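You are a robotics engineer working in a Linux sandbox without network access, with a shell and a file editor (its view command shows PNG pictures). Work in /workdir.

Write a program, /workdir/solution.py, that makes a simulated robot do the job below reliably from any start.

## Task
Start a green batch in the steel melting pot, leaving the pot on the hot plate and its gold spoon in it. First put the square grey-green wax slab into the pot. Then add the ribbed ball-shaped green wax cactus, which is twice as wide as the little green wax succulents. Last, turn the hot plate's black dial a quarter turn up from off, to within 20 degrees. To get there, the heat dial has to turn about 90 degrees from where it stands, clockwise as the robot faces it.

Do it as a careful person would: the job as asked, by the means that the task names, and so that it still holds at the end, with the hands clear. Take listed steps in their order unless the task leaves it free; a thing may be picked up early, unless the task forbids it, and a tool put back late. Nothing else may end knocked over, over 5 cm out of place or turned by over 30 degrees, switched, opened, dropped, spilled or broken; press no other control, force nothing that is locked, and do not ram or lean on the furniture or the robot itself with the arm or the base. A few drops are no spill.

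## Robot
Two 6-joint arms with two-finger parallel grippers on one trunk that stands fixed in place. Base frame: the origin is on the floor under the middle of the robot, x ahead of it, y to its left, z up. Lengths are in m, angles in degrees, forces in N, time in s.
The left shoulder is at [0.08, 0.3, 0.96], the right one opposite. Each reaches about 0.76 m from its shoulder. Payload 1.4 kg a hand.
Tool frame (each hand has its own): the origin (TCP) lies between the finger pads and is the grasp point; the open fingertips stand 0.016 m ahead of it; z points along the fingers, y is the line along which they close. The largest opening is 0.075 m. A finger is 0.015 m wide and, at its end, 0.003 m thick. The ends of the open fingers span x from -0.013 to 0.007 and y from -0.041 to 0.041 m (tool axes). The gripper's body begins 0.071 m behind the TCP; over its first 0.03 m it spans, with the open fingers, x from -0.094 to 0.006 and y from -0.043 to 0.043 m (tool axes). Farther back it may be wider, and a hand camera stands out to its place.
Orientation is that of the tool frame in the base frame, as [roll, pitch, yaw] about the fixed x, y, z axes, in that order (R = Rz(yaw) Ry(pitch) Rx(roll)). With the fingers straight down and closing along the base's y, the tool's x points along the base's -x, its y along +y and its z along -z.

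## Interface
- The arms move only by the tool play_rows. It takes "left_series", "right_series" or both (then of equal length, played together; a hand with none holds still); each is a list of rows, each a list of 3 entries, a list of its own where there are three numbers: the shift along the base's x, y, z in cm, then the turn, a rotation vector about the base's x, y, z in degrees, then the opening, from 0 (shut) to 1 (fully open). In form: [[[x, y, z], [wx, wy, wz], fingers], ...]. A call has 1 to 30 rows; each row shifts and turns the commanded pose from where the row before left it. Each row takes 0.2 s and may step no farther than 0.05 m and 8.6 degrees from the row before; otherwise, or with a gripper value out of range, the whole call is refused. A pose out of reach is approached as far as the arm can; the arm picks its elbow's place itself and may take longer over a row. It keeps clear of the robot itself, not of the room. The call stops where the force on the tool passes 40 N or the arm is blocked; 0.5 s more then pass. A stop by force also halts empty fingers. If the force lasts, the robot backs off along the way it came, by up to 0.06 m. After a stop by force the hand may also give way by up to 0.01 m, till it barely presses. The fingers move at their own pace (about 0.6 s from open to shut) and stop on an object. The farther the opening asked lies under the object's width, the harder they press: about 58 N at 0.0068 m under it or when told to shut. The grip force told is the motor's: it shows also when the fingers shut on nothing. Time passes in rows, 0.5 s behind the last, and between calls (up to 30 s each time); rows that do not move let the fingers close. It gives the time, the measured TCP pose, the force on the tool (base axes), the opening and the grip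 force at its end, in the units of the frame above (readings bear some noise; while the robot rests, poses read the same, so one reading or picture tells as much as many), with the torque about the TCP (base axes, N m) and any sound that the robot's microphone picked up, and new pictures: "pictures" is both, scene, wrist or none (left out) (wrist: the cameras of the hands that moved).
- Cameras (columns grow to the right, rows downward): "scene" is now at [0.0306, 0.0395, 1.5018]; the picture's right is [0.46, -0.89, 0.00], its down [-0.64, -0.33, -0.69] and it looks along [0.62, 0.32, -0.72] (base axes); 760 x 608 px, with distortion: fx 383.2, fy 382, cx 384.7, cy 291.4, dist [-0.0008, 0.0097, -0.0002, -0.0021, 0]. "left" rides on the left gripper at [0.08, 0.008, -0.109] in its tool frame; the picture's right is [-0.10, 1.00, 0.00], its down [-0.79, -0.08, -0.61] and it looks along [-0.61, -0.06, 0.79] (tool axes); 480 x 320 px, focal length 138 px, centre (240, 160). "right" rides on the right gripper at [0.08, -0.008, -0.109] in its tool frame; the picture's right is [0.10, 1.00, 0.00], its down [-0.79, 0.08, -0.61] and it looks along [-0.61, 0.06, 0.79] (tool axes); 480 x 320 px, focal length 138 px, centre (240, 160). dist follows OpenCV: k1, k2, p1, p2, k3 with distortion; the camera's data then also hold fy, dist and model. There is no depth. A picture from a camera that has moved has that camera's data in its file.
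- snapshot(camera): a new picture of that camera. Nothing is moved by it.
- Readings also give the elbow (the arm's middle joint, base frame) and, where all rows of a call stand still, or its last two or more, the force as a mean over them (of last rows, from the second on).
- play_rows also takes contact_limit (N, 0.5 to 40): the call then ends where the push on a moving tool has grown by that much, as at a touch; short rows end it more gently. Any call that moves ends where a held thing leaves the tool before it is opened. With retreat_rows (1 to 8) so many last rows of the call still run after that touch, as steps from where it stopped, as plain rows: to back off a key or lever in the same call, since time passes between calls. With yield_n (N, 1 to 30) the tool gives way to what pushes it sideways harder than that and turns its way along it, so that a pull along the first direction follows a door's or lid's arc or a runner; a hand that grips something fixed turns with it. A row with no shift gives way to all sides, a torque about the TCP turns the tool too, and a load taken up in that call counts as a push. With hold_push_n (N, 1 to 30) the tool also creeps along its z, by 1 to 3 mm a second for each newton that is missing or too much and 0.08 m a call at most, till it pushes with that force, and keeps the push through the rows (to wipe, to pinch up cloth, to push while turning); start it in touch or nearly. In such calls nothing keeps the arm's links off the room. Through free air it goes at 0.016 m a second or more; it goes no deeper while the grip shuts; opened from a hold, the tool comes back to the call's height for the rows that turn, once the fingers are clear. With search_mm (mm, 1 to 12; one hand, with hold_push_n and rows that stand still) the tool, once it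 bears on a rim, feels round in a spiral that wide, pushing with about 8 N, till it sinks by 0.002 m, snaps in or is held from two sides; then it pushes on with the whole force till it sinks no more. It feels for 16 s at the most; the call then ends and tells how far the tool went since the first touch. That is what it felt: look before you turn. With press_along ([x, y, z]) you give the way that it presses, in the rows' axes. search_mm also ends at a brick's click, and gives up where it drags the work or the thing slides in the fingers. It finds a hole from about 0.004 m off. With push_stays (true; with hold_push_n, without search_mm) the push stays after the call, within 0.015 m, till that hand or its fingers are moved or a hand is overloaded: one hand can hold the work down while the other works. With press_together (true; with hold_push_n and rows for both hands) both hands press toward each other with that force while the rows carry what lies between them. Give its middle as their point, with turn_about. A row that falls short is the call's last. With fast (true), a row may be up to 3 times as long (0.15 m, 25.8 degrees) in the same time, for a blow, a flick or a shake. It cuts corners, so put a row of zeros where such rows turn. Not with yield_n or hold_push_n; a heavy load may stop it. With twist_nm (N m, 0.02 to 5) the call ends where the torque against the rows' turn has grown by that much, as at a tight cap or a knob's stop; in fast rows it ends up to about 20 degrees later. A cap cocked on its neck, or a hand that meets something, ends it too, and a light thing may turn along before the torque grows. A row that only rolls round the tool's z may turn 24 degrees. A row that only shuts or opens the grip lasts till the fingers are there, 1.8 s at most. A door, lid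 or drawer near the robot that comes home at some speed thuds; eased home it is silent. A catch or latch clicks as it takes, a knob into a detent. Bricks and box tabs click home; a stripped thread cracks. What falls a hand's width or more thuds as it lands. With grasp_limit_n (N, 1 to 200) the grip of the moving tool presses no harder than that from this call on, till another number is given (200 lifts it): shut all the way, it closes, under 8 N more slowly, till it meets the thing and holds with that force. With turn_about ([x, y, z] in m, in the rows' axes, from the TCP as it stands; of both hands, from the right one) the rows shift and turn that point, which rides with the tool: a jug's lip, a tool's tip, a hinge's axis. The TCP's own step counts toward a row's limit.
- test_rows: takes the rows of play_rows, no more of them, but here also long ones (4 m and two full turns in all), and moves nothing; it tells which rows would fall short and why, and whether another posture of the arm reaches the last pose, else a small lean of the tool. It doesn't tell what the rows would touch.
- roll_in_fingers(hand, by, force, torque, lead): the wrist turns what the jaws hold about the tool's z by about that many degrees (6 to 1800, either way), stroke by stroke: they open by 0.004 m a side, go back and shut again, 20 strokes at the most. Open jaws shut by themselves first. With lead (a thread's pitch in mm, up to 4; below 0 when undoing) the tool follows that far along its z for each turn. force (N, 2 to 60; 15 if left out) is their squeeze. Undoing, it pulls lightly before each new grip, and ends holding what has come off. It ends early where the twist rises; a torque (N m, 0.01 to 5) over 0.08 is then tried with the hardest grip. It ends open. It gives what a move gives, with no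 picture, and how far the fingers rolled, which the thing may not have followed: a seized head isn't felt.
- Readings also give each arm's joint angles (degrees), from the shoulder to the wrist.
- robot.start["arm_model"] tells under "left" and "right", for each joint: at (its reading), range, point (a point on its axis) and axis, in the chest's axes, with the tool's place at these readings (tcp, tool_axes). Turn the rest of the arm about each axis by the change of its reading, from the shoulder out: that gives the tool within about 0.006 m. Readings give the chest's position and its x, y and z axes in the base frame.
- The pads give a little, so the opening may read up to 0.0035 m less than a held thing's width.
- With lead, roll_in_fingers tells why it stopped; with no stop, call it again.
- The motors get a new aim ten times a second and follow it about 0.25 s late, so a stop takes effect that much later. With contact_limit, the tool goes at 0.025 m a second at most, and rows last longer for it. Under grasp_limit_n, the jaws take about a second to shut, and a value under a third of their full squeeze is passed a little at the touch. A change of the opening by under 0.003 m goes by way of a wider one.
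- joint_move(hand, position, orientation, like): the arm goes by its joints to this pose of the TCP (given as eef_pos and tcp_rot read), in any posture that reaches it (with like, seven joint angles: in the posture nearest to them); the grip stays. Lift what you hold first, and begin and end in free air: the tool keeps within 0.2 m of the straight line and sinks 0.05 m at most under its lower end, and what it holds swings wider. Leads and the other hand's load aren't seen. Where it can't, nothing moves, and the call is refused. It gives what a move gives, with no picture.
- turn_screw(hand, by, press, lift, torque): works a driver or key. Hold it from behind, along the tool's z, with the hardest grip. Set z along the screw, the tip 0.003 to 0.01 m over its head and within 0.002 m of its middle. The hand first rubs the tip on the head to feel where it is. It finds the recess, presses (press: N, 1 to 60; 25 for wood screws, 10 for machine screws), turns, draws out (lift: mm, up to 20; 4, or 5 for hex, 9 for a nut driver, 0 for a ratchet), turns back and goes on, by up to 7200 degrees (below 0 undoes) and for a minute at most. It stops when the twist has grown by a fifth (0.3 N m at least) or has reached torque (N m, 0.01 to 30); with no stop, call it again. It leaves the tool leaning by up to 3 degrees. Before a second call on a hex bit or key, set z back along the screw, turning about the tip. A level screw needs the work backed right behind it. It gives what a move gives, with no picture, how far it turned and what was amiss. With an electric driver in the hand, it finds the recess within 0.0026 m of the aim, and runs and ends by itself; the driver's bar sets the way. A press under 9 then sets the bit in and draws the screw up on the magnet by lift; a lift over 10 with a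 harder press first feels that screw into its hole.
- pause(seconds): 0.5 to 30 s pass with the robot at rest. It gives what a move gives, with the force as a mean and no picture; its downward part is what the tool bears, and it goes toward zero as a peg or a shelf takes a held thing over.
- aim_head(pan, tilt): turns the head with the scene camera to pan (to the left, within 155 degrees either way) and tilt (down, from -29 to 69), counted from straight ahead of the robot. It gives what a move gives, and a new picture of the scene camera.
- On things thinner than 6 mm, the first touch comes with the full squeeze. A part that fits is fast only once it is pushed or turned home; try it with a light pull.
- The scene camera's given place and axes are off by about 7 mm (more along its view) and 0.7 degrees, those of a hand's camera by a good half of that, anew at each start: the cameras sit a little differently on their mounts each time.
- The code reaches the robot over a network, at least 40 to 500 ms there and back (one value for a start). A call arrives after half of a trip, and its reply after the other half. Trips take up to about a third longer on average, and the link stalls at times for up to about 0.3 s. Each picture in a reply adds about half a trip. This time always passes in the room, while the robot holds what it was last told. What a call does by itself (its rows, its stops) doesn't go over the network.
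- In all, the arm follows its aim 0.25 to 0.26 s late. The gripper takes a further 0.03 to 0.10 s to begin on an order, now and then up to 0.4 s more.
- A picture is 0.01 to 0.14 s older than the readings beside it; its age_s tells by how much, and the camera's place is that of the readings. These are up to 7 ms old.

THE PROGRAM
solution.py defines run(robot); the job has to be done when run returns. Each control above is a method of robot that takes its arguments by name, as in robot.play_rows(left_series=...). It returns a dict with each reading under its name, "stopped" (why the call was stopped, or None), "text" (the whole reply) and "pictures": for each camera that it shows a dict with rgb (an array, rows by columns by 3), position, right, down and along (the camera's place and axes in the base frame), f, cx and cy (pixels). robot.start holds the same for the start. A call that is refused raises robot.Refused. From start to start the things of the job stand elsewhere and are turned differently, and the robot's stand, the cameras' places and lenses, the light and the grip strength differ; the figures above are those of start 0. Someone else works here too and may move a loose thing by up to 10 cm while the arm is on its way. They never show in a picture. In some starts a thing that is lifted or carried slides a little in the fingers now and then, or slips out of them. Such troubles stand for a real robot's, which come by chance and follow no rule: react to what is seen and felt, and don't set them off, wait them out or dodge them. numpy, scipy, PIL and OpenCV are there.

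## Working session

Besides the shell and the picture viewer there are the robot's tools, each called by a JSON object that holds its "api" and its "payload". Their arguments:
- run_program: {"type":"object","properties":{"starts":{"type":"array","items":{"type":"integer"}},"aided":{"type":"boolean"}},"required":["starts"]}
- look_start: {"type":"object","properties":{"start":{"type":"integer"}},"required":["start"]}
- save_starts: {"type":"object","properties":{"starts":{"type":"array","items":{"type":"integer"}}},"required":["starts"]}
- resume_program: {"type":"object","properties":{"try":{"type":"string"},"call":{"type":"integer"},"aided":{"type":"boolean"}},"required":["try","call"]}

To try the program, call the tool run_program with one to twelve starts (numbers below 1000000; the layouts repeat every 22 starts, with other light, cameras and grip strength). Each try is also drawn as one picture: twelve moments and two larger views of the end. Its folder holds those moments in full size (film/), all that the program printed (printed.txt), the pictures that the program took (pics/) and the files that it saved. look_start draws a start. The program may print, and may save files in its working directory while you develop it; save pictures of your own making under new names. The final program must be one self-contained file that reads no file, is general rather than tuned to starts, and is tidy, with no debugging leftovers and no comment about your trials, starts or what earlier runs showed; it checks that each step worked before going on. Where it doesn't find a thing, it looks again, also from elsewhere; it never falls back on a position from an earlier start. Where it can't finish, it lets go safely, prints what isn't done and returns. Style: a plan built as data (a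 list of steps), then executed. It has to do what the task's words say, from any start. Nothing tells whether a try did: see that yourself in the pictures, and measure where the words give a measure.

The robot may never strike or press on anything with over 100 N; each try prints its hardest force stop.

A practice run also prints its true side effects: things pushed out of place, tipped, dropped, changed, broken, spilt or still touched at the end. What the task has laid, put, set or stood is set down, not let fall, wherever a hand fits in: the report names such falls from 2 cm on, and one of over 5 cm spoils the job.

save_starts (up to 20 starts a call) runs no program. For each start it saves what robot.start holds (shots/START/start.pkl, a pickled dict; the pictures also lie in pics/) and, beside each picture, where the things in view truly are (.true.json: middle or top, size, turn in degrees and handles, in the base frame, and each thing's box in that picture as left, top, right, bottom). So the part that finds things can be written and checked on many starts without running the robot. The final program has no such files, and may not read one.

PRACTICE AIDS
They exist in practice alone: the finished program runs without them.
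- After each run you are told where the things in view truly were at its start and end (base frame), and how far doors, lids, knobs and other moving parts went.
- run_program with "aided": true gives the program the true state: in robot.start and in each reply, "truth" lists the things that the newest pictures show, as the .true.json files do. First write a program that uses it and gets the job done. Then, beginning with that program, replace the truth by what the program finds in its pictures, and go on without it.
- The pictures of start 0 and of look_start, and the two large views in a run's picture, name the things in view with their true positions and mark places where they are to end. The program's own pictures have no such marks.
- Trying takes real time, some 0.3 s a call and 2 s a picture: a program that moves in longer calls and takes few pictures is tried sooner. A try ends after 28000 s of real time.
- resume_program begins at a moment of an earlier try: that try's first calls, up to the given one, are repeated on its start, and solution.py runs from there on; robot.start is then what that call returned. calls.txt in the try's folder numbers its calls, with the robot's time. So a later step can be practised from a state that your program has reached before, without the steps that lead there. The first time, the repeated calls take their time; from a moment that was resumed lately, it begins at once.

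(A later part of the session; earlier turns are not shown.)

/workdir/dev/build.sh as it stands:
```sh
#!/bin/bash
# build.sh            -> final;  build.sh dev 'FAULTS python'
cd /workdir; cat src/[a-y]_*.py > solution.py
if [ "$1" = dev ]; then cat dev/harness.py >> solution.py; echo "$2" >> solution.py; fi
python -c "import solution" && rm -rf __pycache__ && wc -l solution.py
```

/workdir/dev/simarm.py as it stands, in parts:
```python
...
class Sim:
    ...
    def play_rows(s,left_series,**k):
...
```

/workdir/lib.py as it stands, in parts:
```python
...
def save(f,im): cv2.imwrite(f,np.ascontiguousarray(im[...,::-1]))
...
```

View /tmp/a.png

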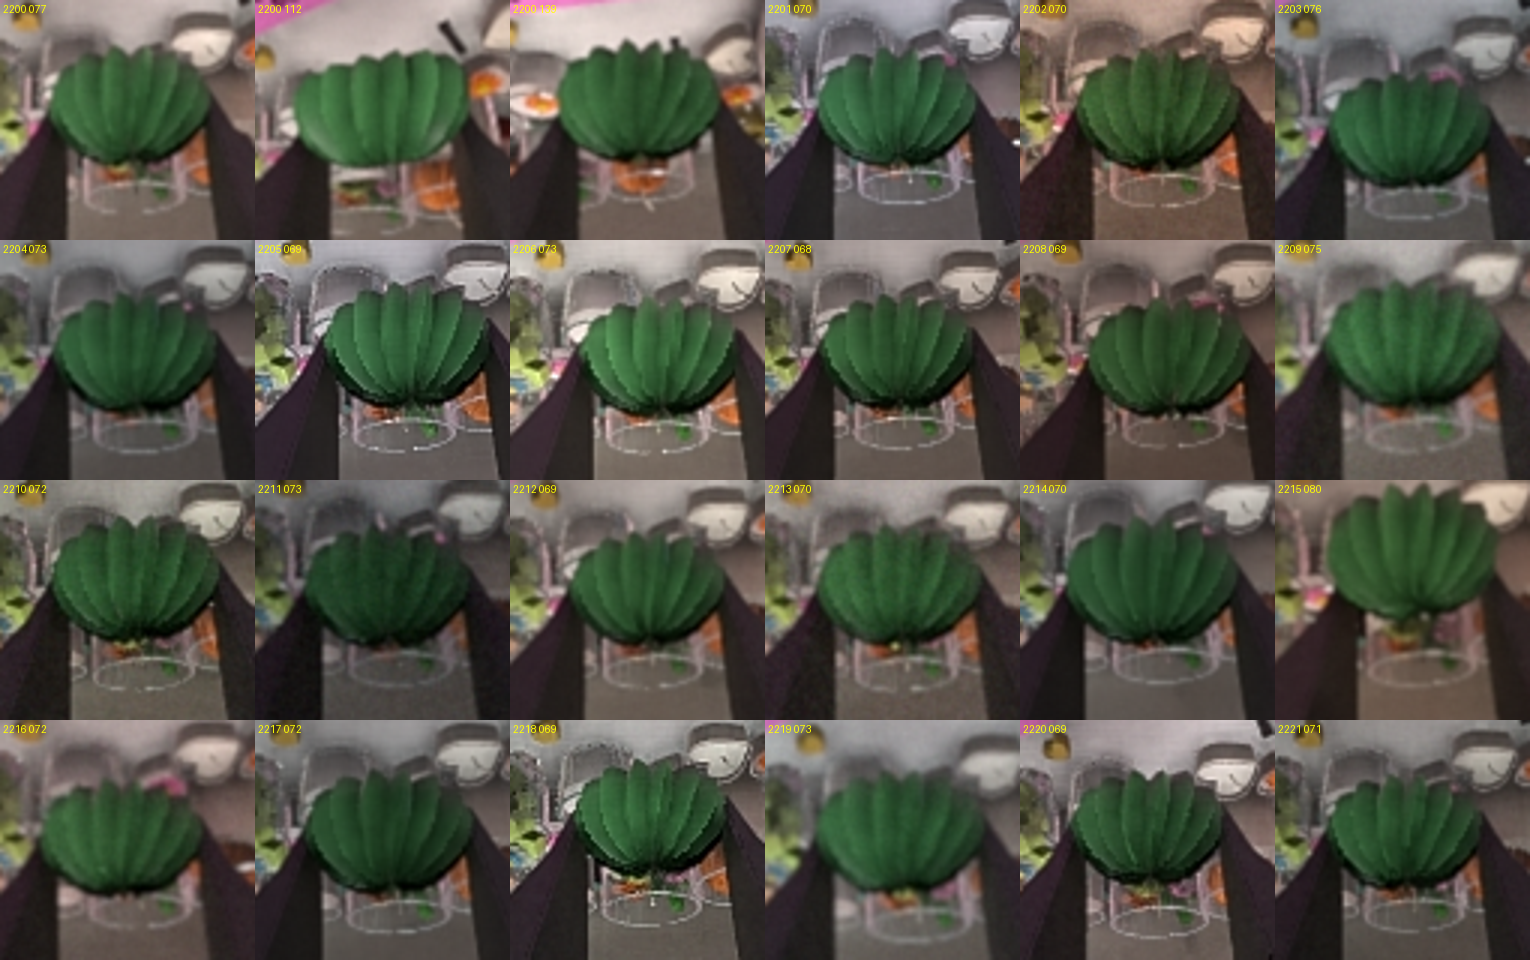

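View /tmp/b.png

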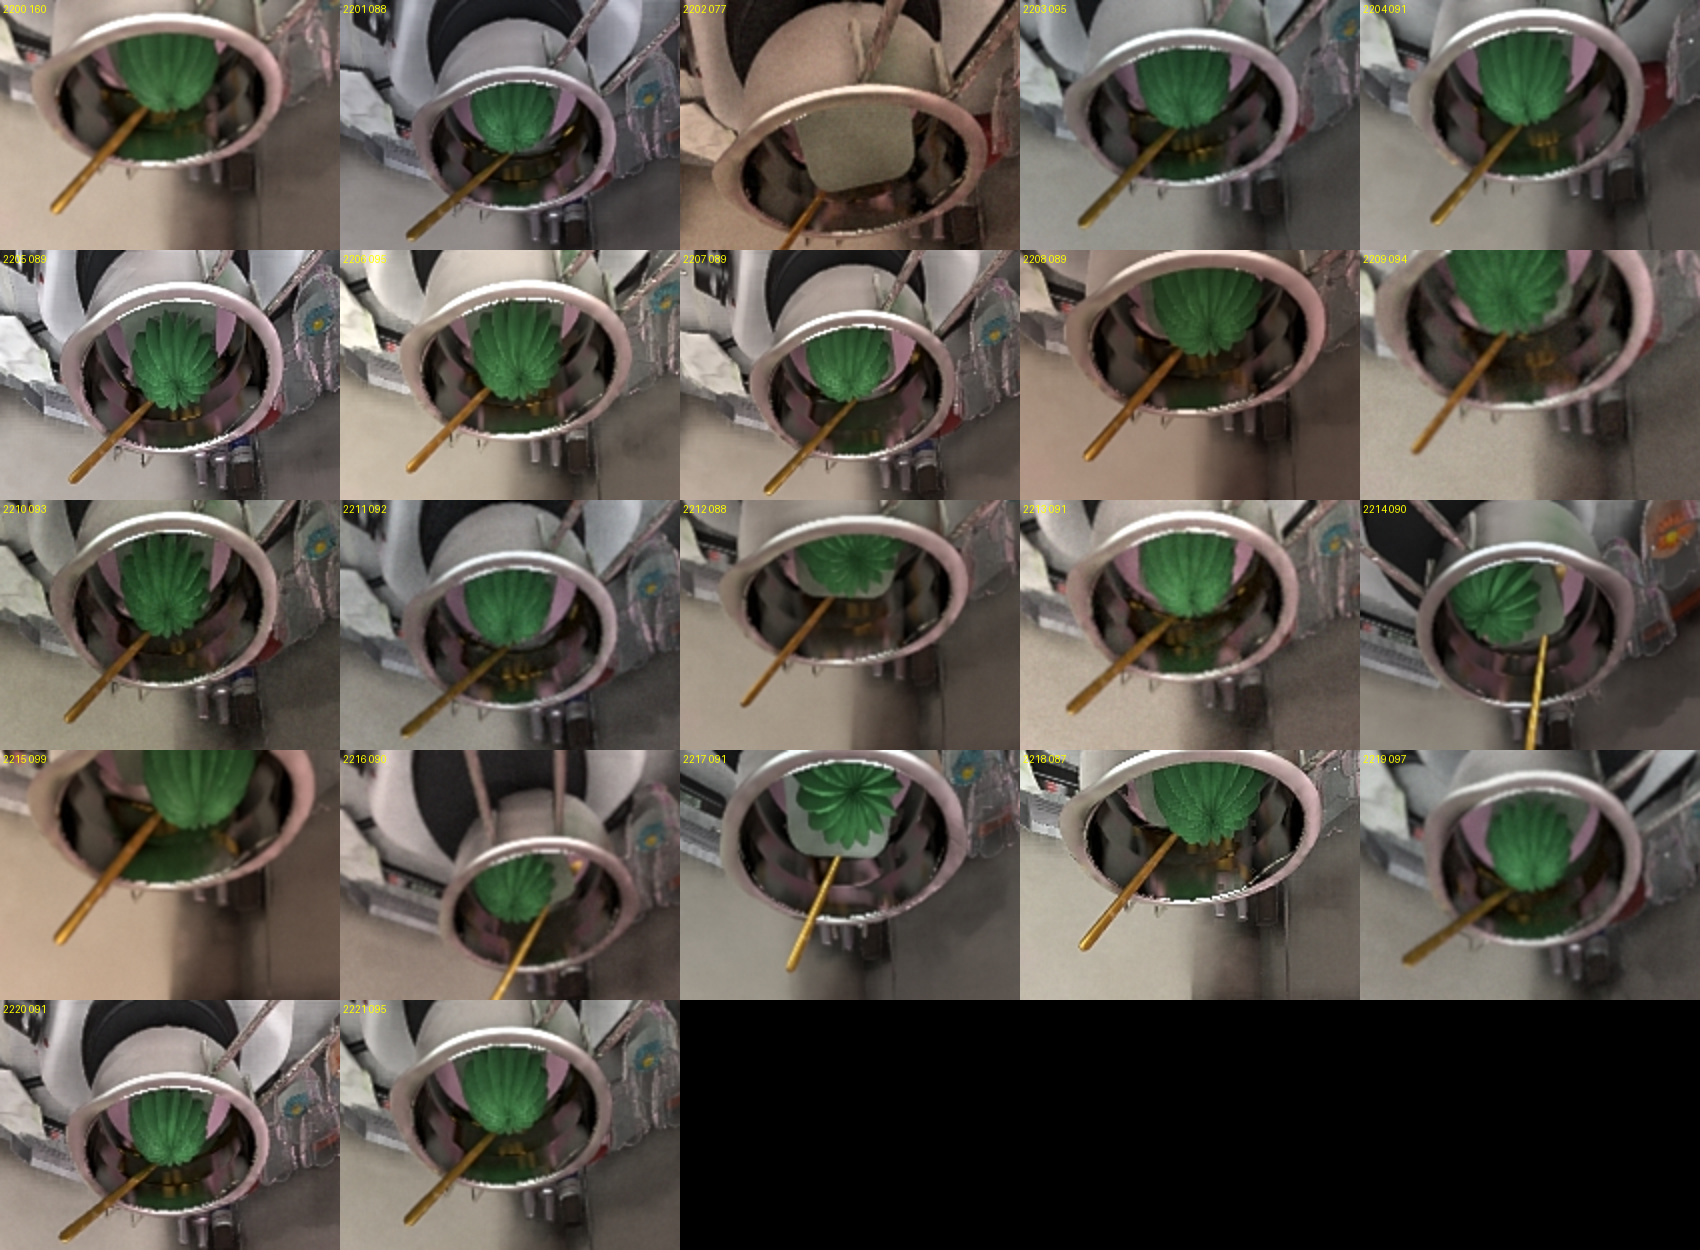

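```bash
cd /workdir && ls runs/027_start2202/pics/*_left.png | xargs -n1 basename | tr '\n' ' '; echo; sed -n 40,60p runs/028_start2212/calls.txt | tr '\n' ';'
python - <<'E'
from PIL import Image
import glob
fs=[f for f in sorted(glob.glob('runs/027_start2202/pics/*_left.png')) if 77<=int(f.split('/')[-1][:3])<=100][:3]
s=Image.new('RGB',(480*len(fs),320))
for k,f in enumerate(fs): s.paste(Image.open(f),(480*k,0))
s.save('/tmp/a.png'); print(fs)
E
cmp solution.py keep/solution_027.py && cat > solution.py <<'E'
def run(robot):
    def show(tag, r):
        print(tag, round(r["time_s"],1), "z", r["left_eef_pos"][2], "gap", r["left_finger_gap"], "grip", r["left_gripper_force"], r.get("stopped"))
    show("start", robot.start)
    for k in range(8):
        r = robot.play_rows(left_series=[[[0,0,0],[0,0,0],0]]*3, pictures="none"); show("still", r)
    for k in range(4):
        r = robot.play_rows(left_series=[[[0,0,1.2],[0,0,0],0]]*2, pictures="none"); show("up", r)
E
```

```text
000_left.png 005_left.png 007_left.png 011_left.png 013_left.png 016_left.png 021_left.png 023_left.png 033_left.png 037_left.png 039_left.png 053_left.png 058_left.png 060_left.png 070_left.png 075_left.png 077_left.png 094_left.png 098_left.png 100_left.png 103_left.png 112_left.png 120_left.png 129_left.png 137_left.png 144_left.png 153_left.png 
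40 62.1 s play_rows;41 63.8 s play_rows;42 63.9 s snapshot;43 65.6 s play_rows;44 68.8 s play_rows;45 70.6 s play_rows;46 70.7 s snapshot;47 73.0 s play_rows;48 73.1 s snapshot;49 75.1 s play_rows;50 76.5 s play_rows;51 77.3 s play_rows;52 79.5 s play_rows;53 81.1 s play_rows;54 82.3 s play_rows;55 84.1 s play_rows;56 84.2 s snapshot;57 86.0 s play_rows;58 89.7 s play_rows;59 89.8 s snapshot;60 93.1 s play_rows;['runs/027_start2202/pics/077_left.png', 'runs/027_start2202/pics/094_left.png', 'runs/027_start2202/pics/098_left.png']
```

View /tmp/a.png

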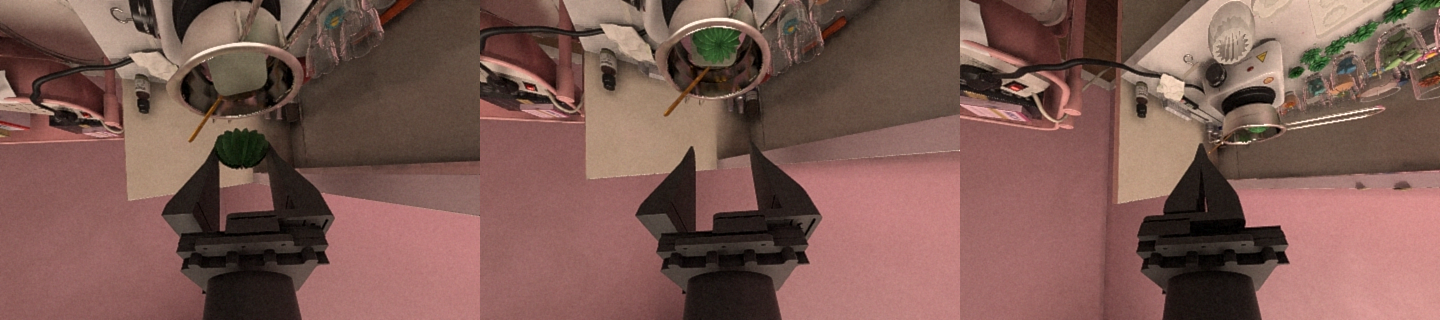

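{"api": "resume_program", "payload": {"try": "027_start2200", "call": 60}}

```text
start 2200: the program ran to its end; ended at 120 s after 12 calls; force stops 0; side effects: none; picture: runs/029_start2200/film.png
truly, at the start (base frame, m): grey-green wax slab middle [0.509, 0.085, 0.759], turned -45.0 degrees; steel melting pot middle [0.726, 0.212, 0.849], turned -43.0 degrees; green wax cactus middle [0.511, 0.448, 0.764], turned -37.0 degrees; heat dial middle [0.716, 0.103, 0.778], turned to 0.0 degrees (shut 0.0, open 252.0); pink heart mould middle [0.442, 0.384, 0.756], turned -42.0 degrees; seven-cup succulent mould middle [0.3, 0.494, 0.836], turned -35.0 degrees; rose-shaped wax succulent middle [0.579, 0.342, 0.759], turned -45.0 degrees; pointed wax succulent middle [0.601, 0.321, 0.758], turned -45.0 degrees; tool case lid middle [0.352, 0.529, 0.815], turned to -0.0 degrees (shut 0.0, open 100.0); flat daisy mould middle [0.59, 0.221, 0.755], turned -32.0 degrees; black plastic spacer middle [0.484, 0.502, 0.753], turned -129.0 degrees; white tool case middle [0.352, 0.529, 0.778], turned -45.0 degrees; tulip glass of sage hearts middle [0.627, 0.362, 0.777], turned -11.0 degrees; plump-leaved wax succulent middle [0.632, 0.31, 0.757], turned -45.0 degrees; plain white heart tealight middle [0.523, 0.503, 0.764], turned -45.0 degrees; plain white heart tealight middle [0.461, 0.527, 0.764], turned -45.0 degrees
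truly, at the end (base frame, m): grey-green wax slab middle [0.748, 0.186, 0.835], turned -12.0 degrees; steel melting pot middle [0.726, 0.212, 0.849], turned -43.0 degrees; green wax cactus middle [0.487, 0.486, 0.764], turned -20.0 degrees; heat dial middle [0.716, 0.103, 0.778], turned to 0.0 degrees (shut 0.0, open 252.0); lime wax heart middle [0.572, 0.384, 0.81], turned -156.0 degrees; lime wax heart middle [0.584, 0.4, 0.808], turned 72.0 degrees; pink heart mould middle [0.442, 0.384, 0.756], turned -42.0 degrees; tool case lid middle [0.352, 0.529, 0.815], turned to -0.0 degrees (shut 0.0, open 100.0); orange daisy glass candle middle [0.569, 0.436, 0.771], turned -45.0 degrees; ochre wax heart middle [0.543, 0.399, 0.754], turned 155.0 degrees; plain white heart tealight middle [0.524, 0.502, 0.764], turned -44.0 degrees; black plastic spacer middle [0.484, 0.515, 0.753], turned -143.0 degrees; plain white heart tealight middle [0.461, 0.527, 0.764], turned -45.0 degrees; seven-cup succulent mould middle [0.3, 0.494, 0.836], turned -35.0 degrees; blue silicone tub middle [0.377, 0.582, 0.838], turned -45.0 degrees; tulip glass of lime hearts middle [0.584, 0.387, 0.777], turned 6.0 degrees
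truly, parts that move: heat dial turns from 0 (shut) to 252 (open) degrees: 0 at the start, 0 to 0 on the way, 0 at the end; tool case lid turns from 0 (shut) to 100 (open) degrees: -0 at the start, -0 to -0 on the way, -0 at the end
start 104.0 z 0.8627 gap 0.0509 grip 16.6 None
still 105.4 z 0.8626 gap 0.0509 grip 16.9 None
still 106.8 z 0.8626 gap 0.0509 grip 16.8 None
still 108.2 z 0.8626 gap 0.0509 grip 17.2 None
still 109.6 z 0.8626 gap 0.0509 grip 17.0 None
still 111.0 z 0.8626 gap 0.0509 grip 16.6 None
still 112.5 z 0.8626 gap 0.0509 grip 16.6 None
still 113.8 z 0.8626 gap 0.0509 grip 16.9 None
still 115.3 z 0.8626 gap 0.0509 grip 16.7 None
up 116.5 z 0.8816 gap 0.0515 grip 0.0 None
up 117.6 z 0.8872 gap 0.033 grip 0.0 stopped in row 2 (left hand): the held thing left the tool; the commanded pose is now the measured one
up 119.2 z 0.9032 gap 0.0102 grip 0.0 None
up 120.3 z 0.9264 gap 0.0 grip 0.1 None
```

```bash
cd /workdir && dev/build.sh && cmp solution.py keep/solution_027.py && echo same && python -c "
s=[53117,90421,128836,207719,315550,402283,518907,633346,745192,812065,903778,977731]; print([x%22 for x in s])"
```

```text
1343 solution.py
same
[9, 1, 4, 17, 4, 13, 15, 10, 8, 1, 18, 7]
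```

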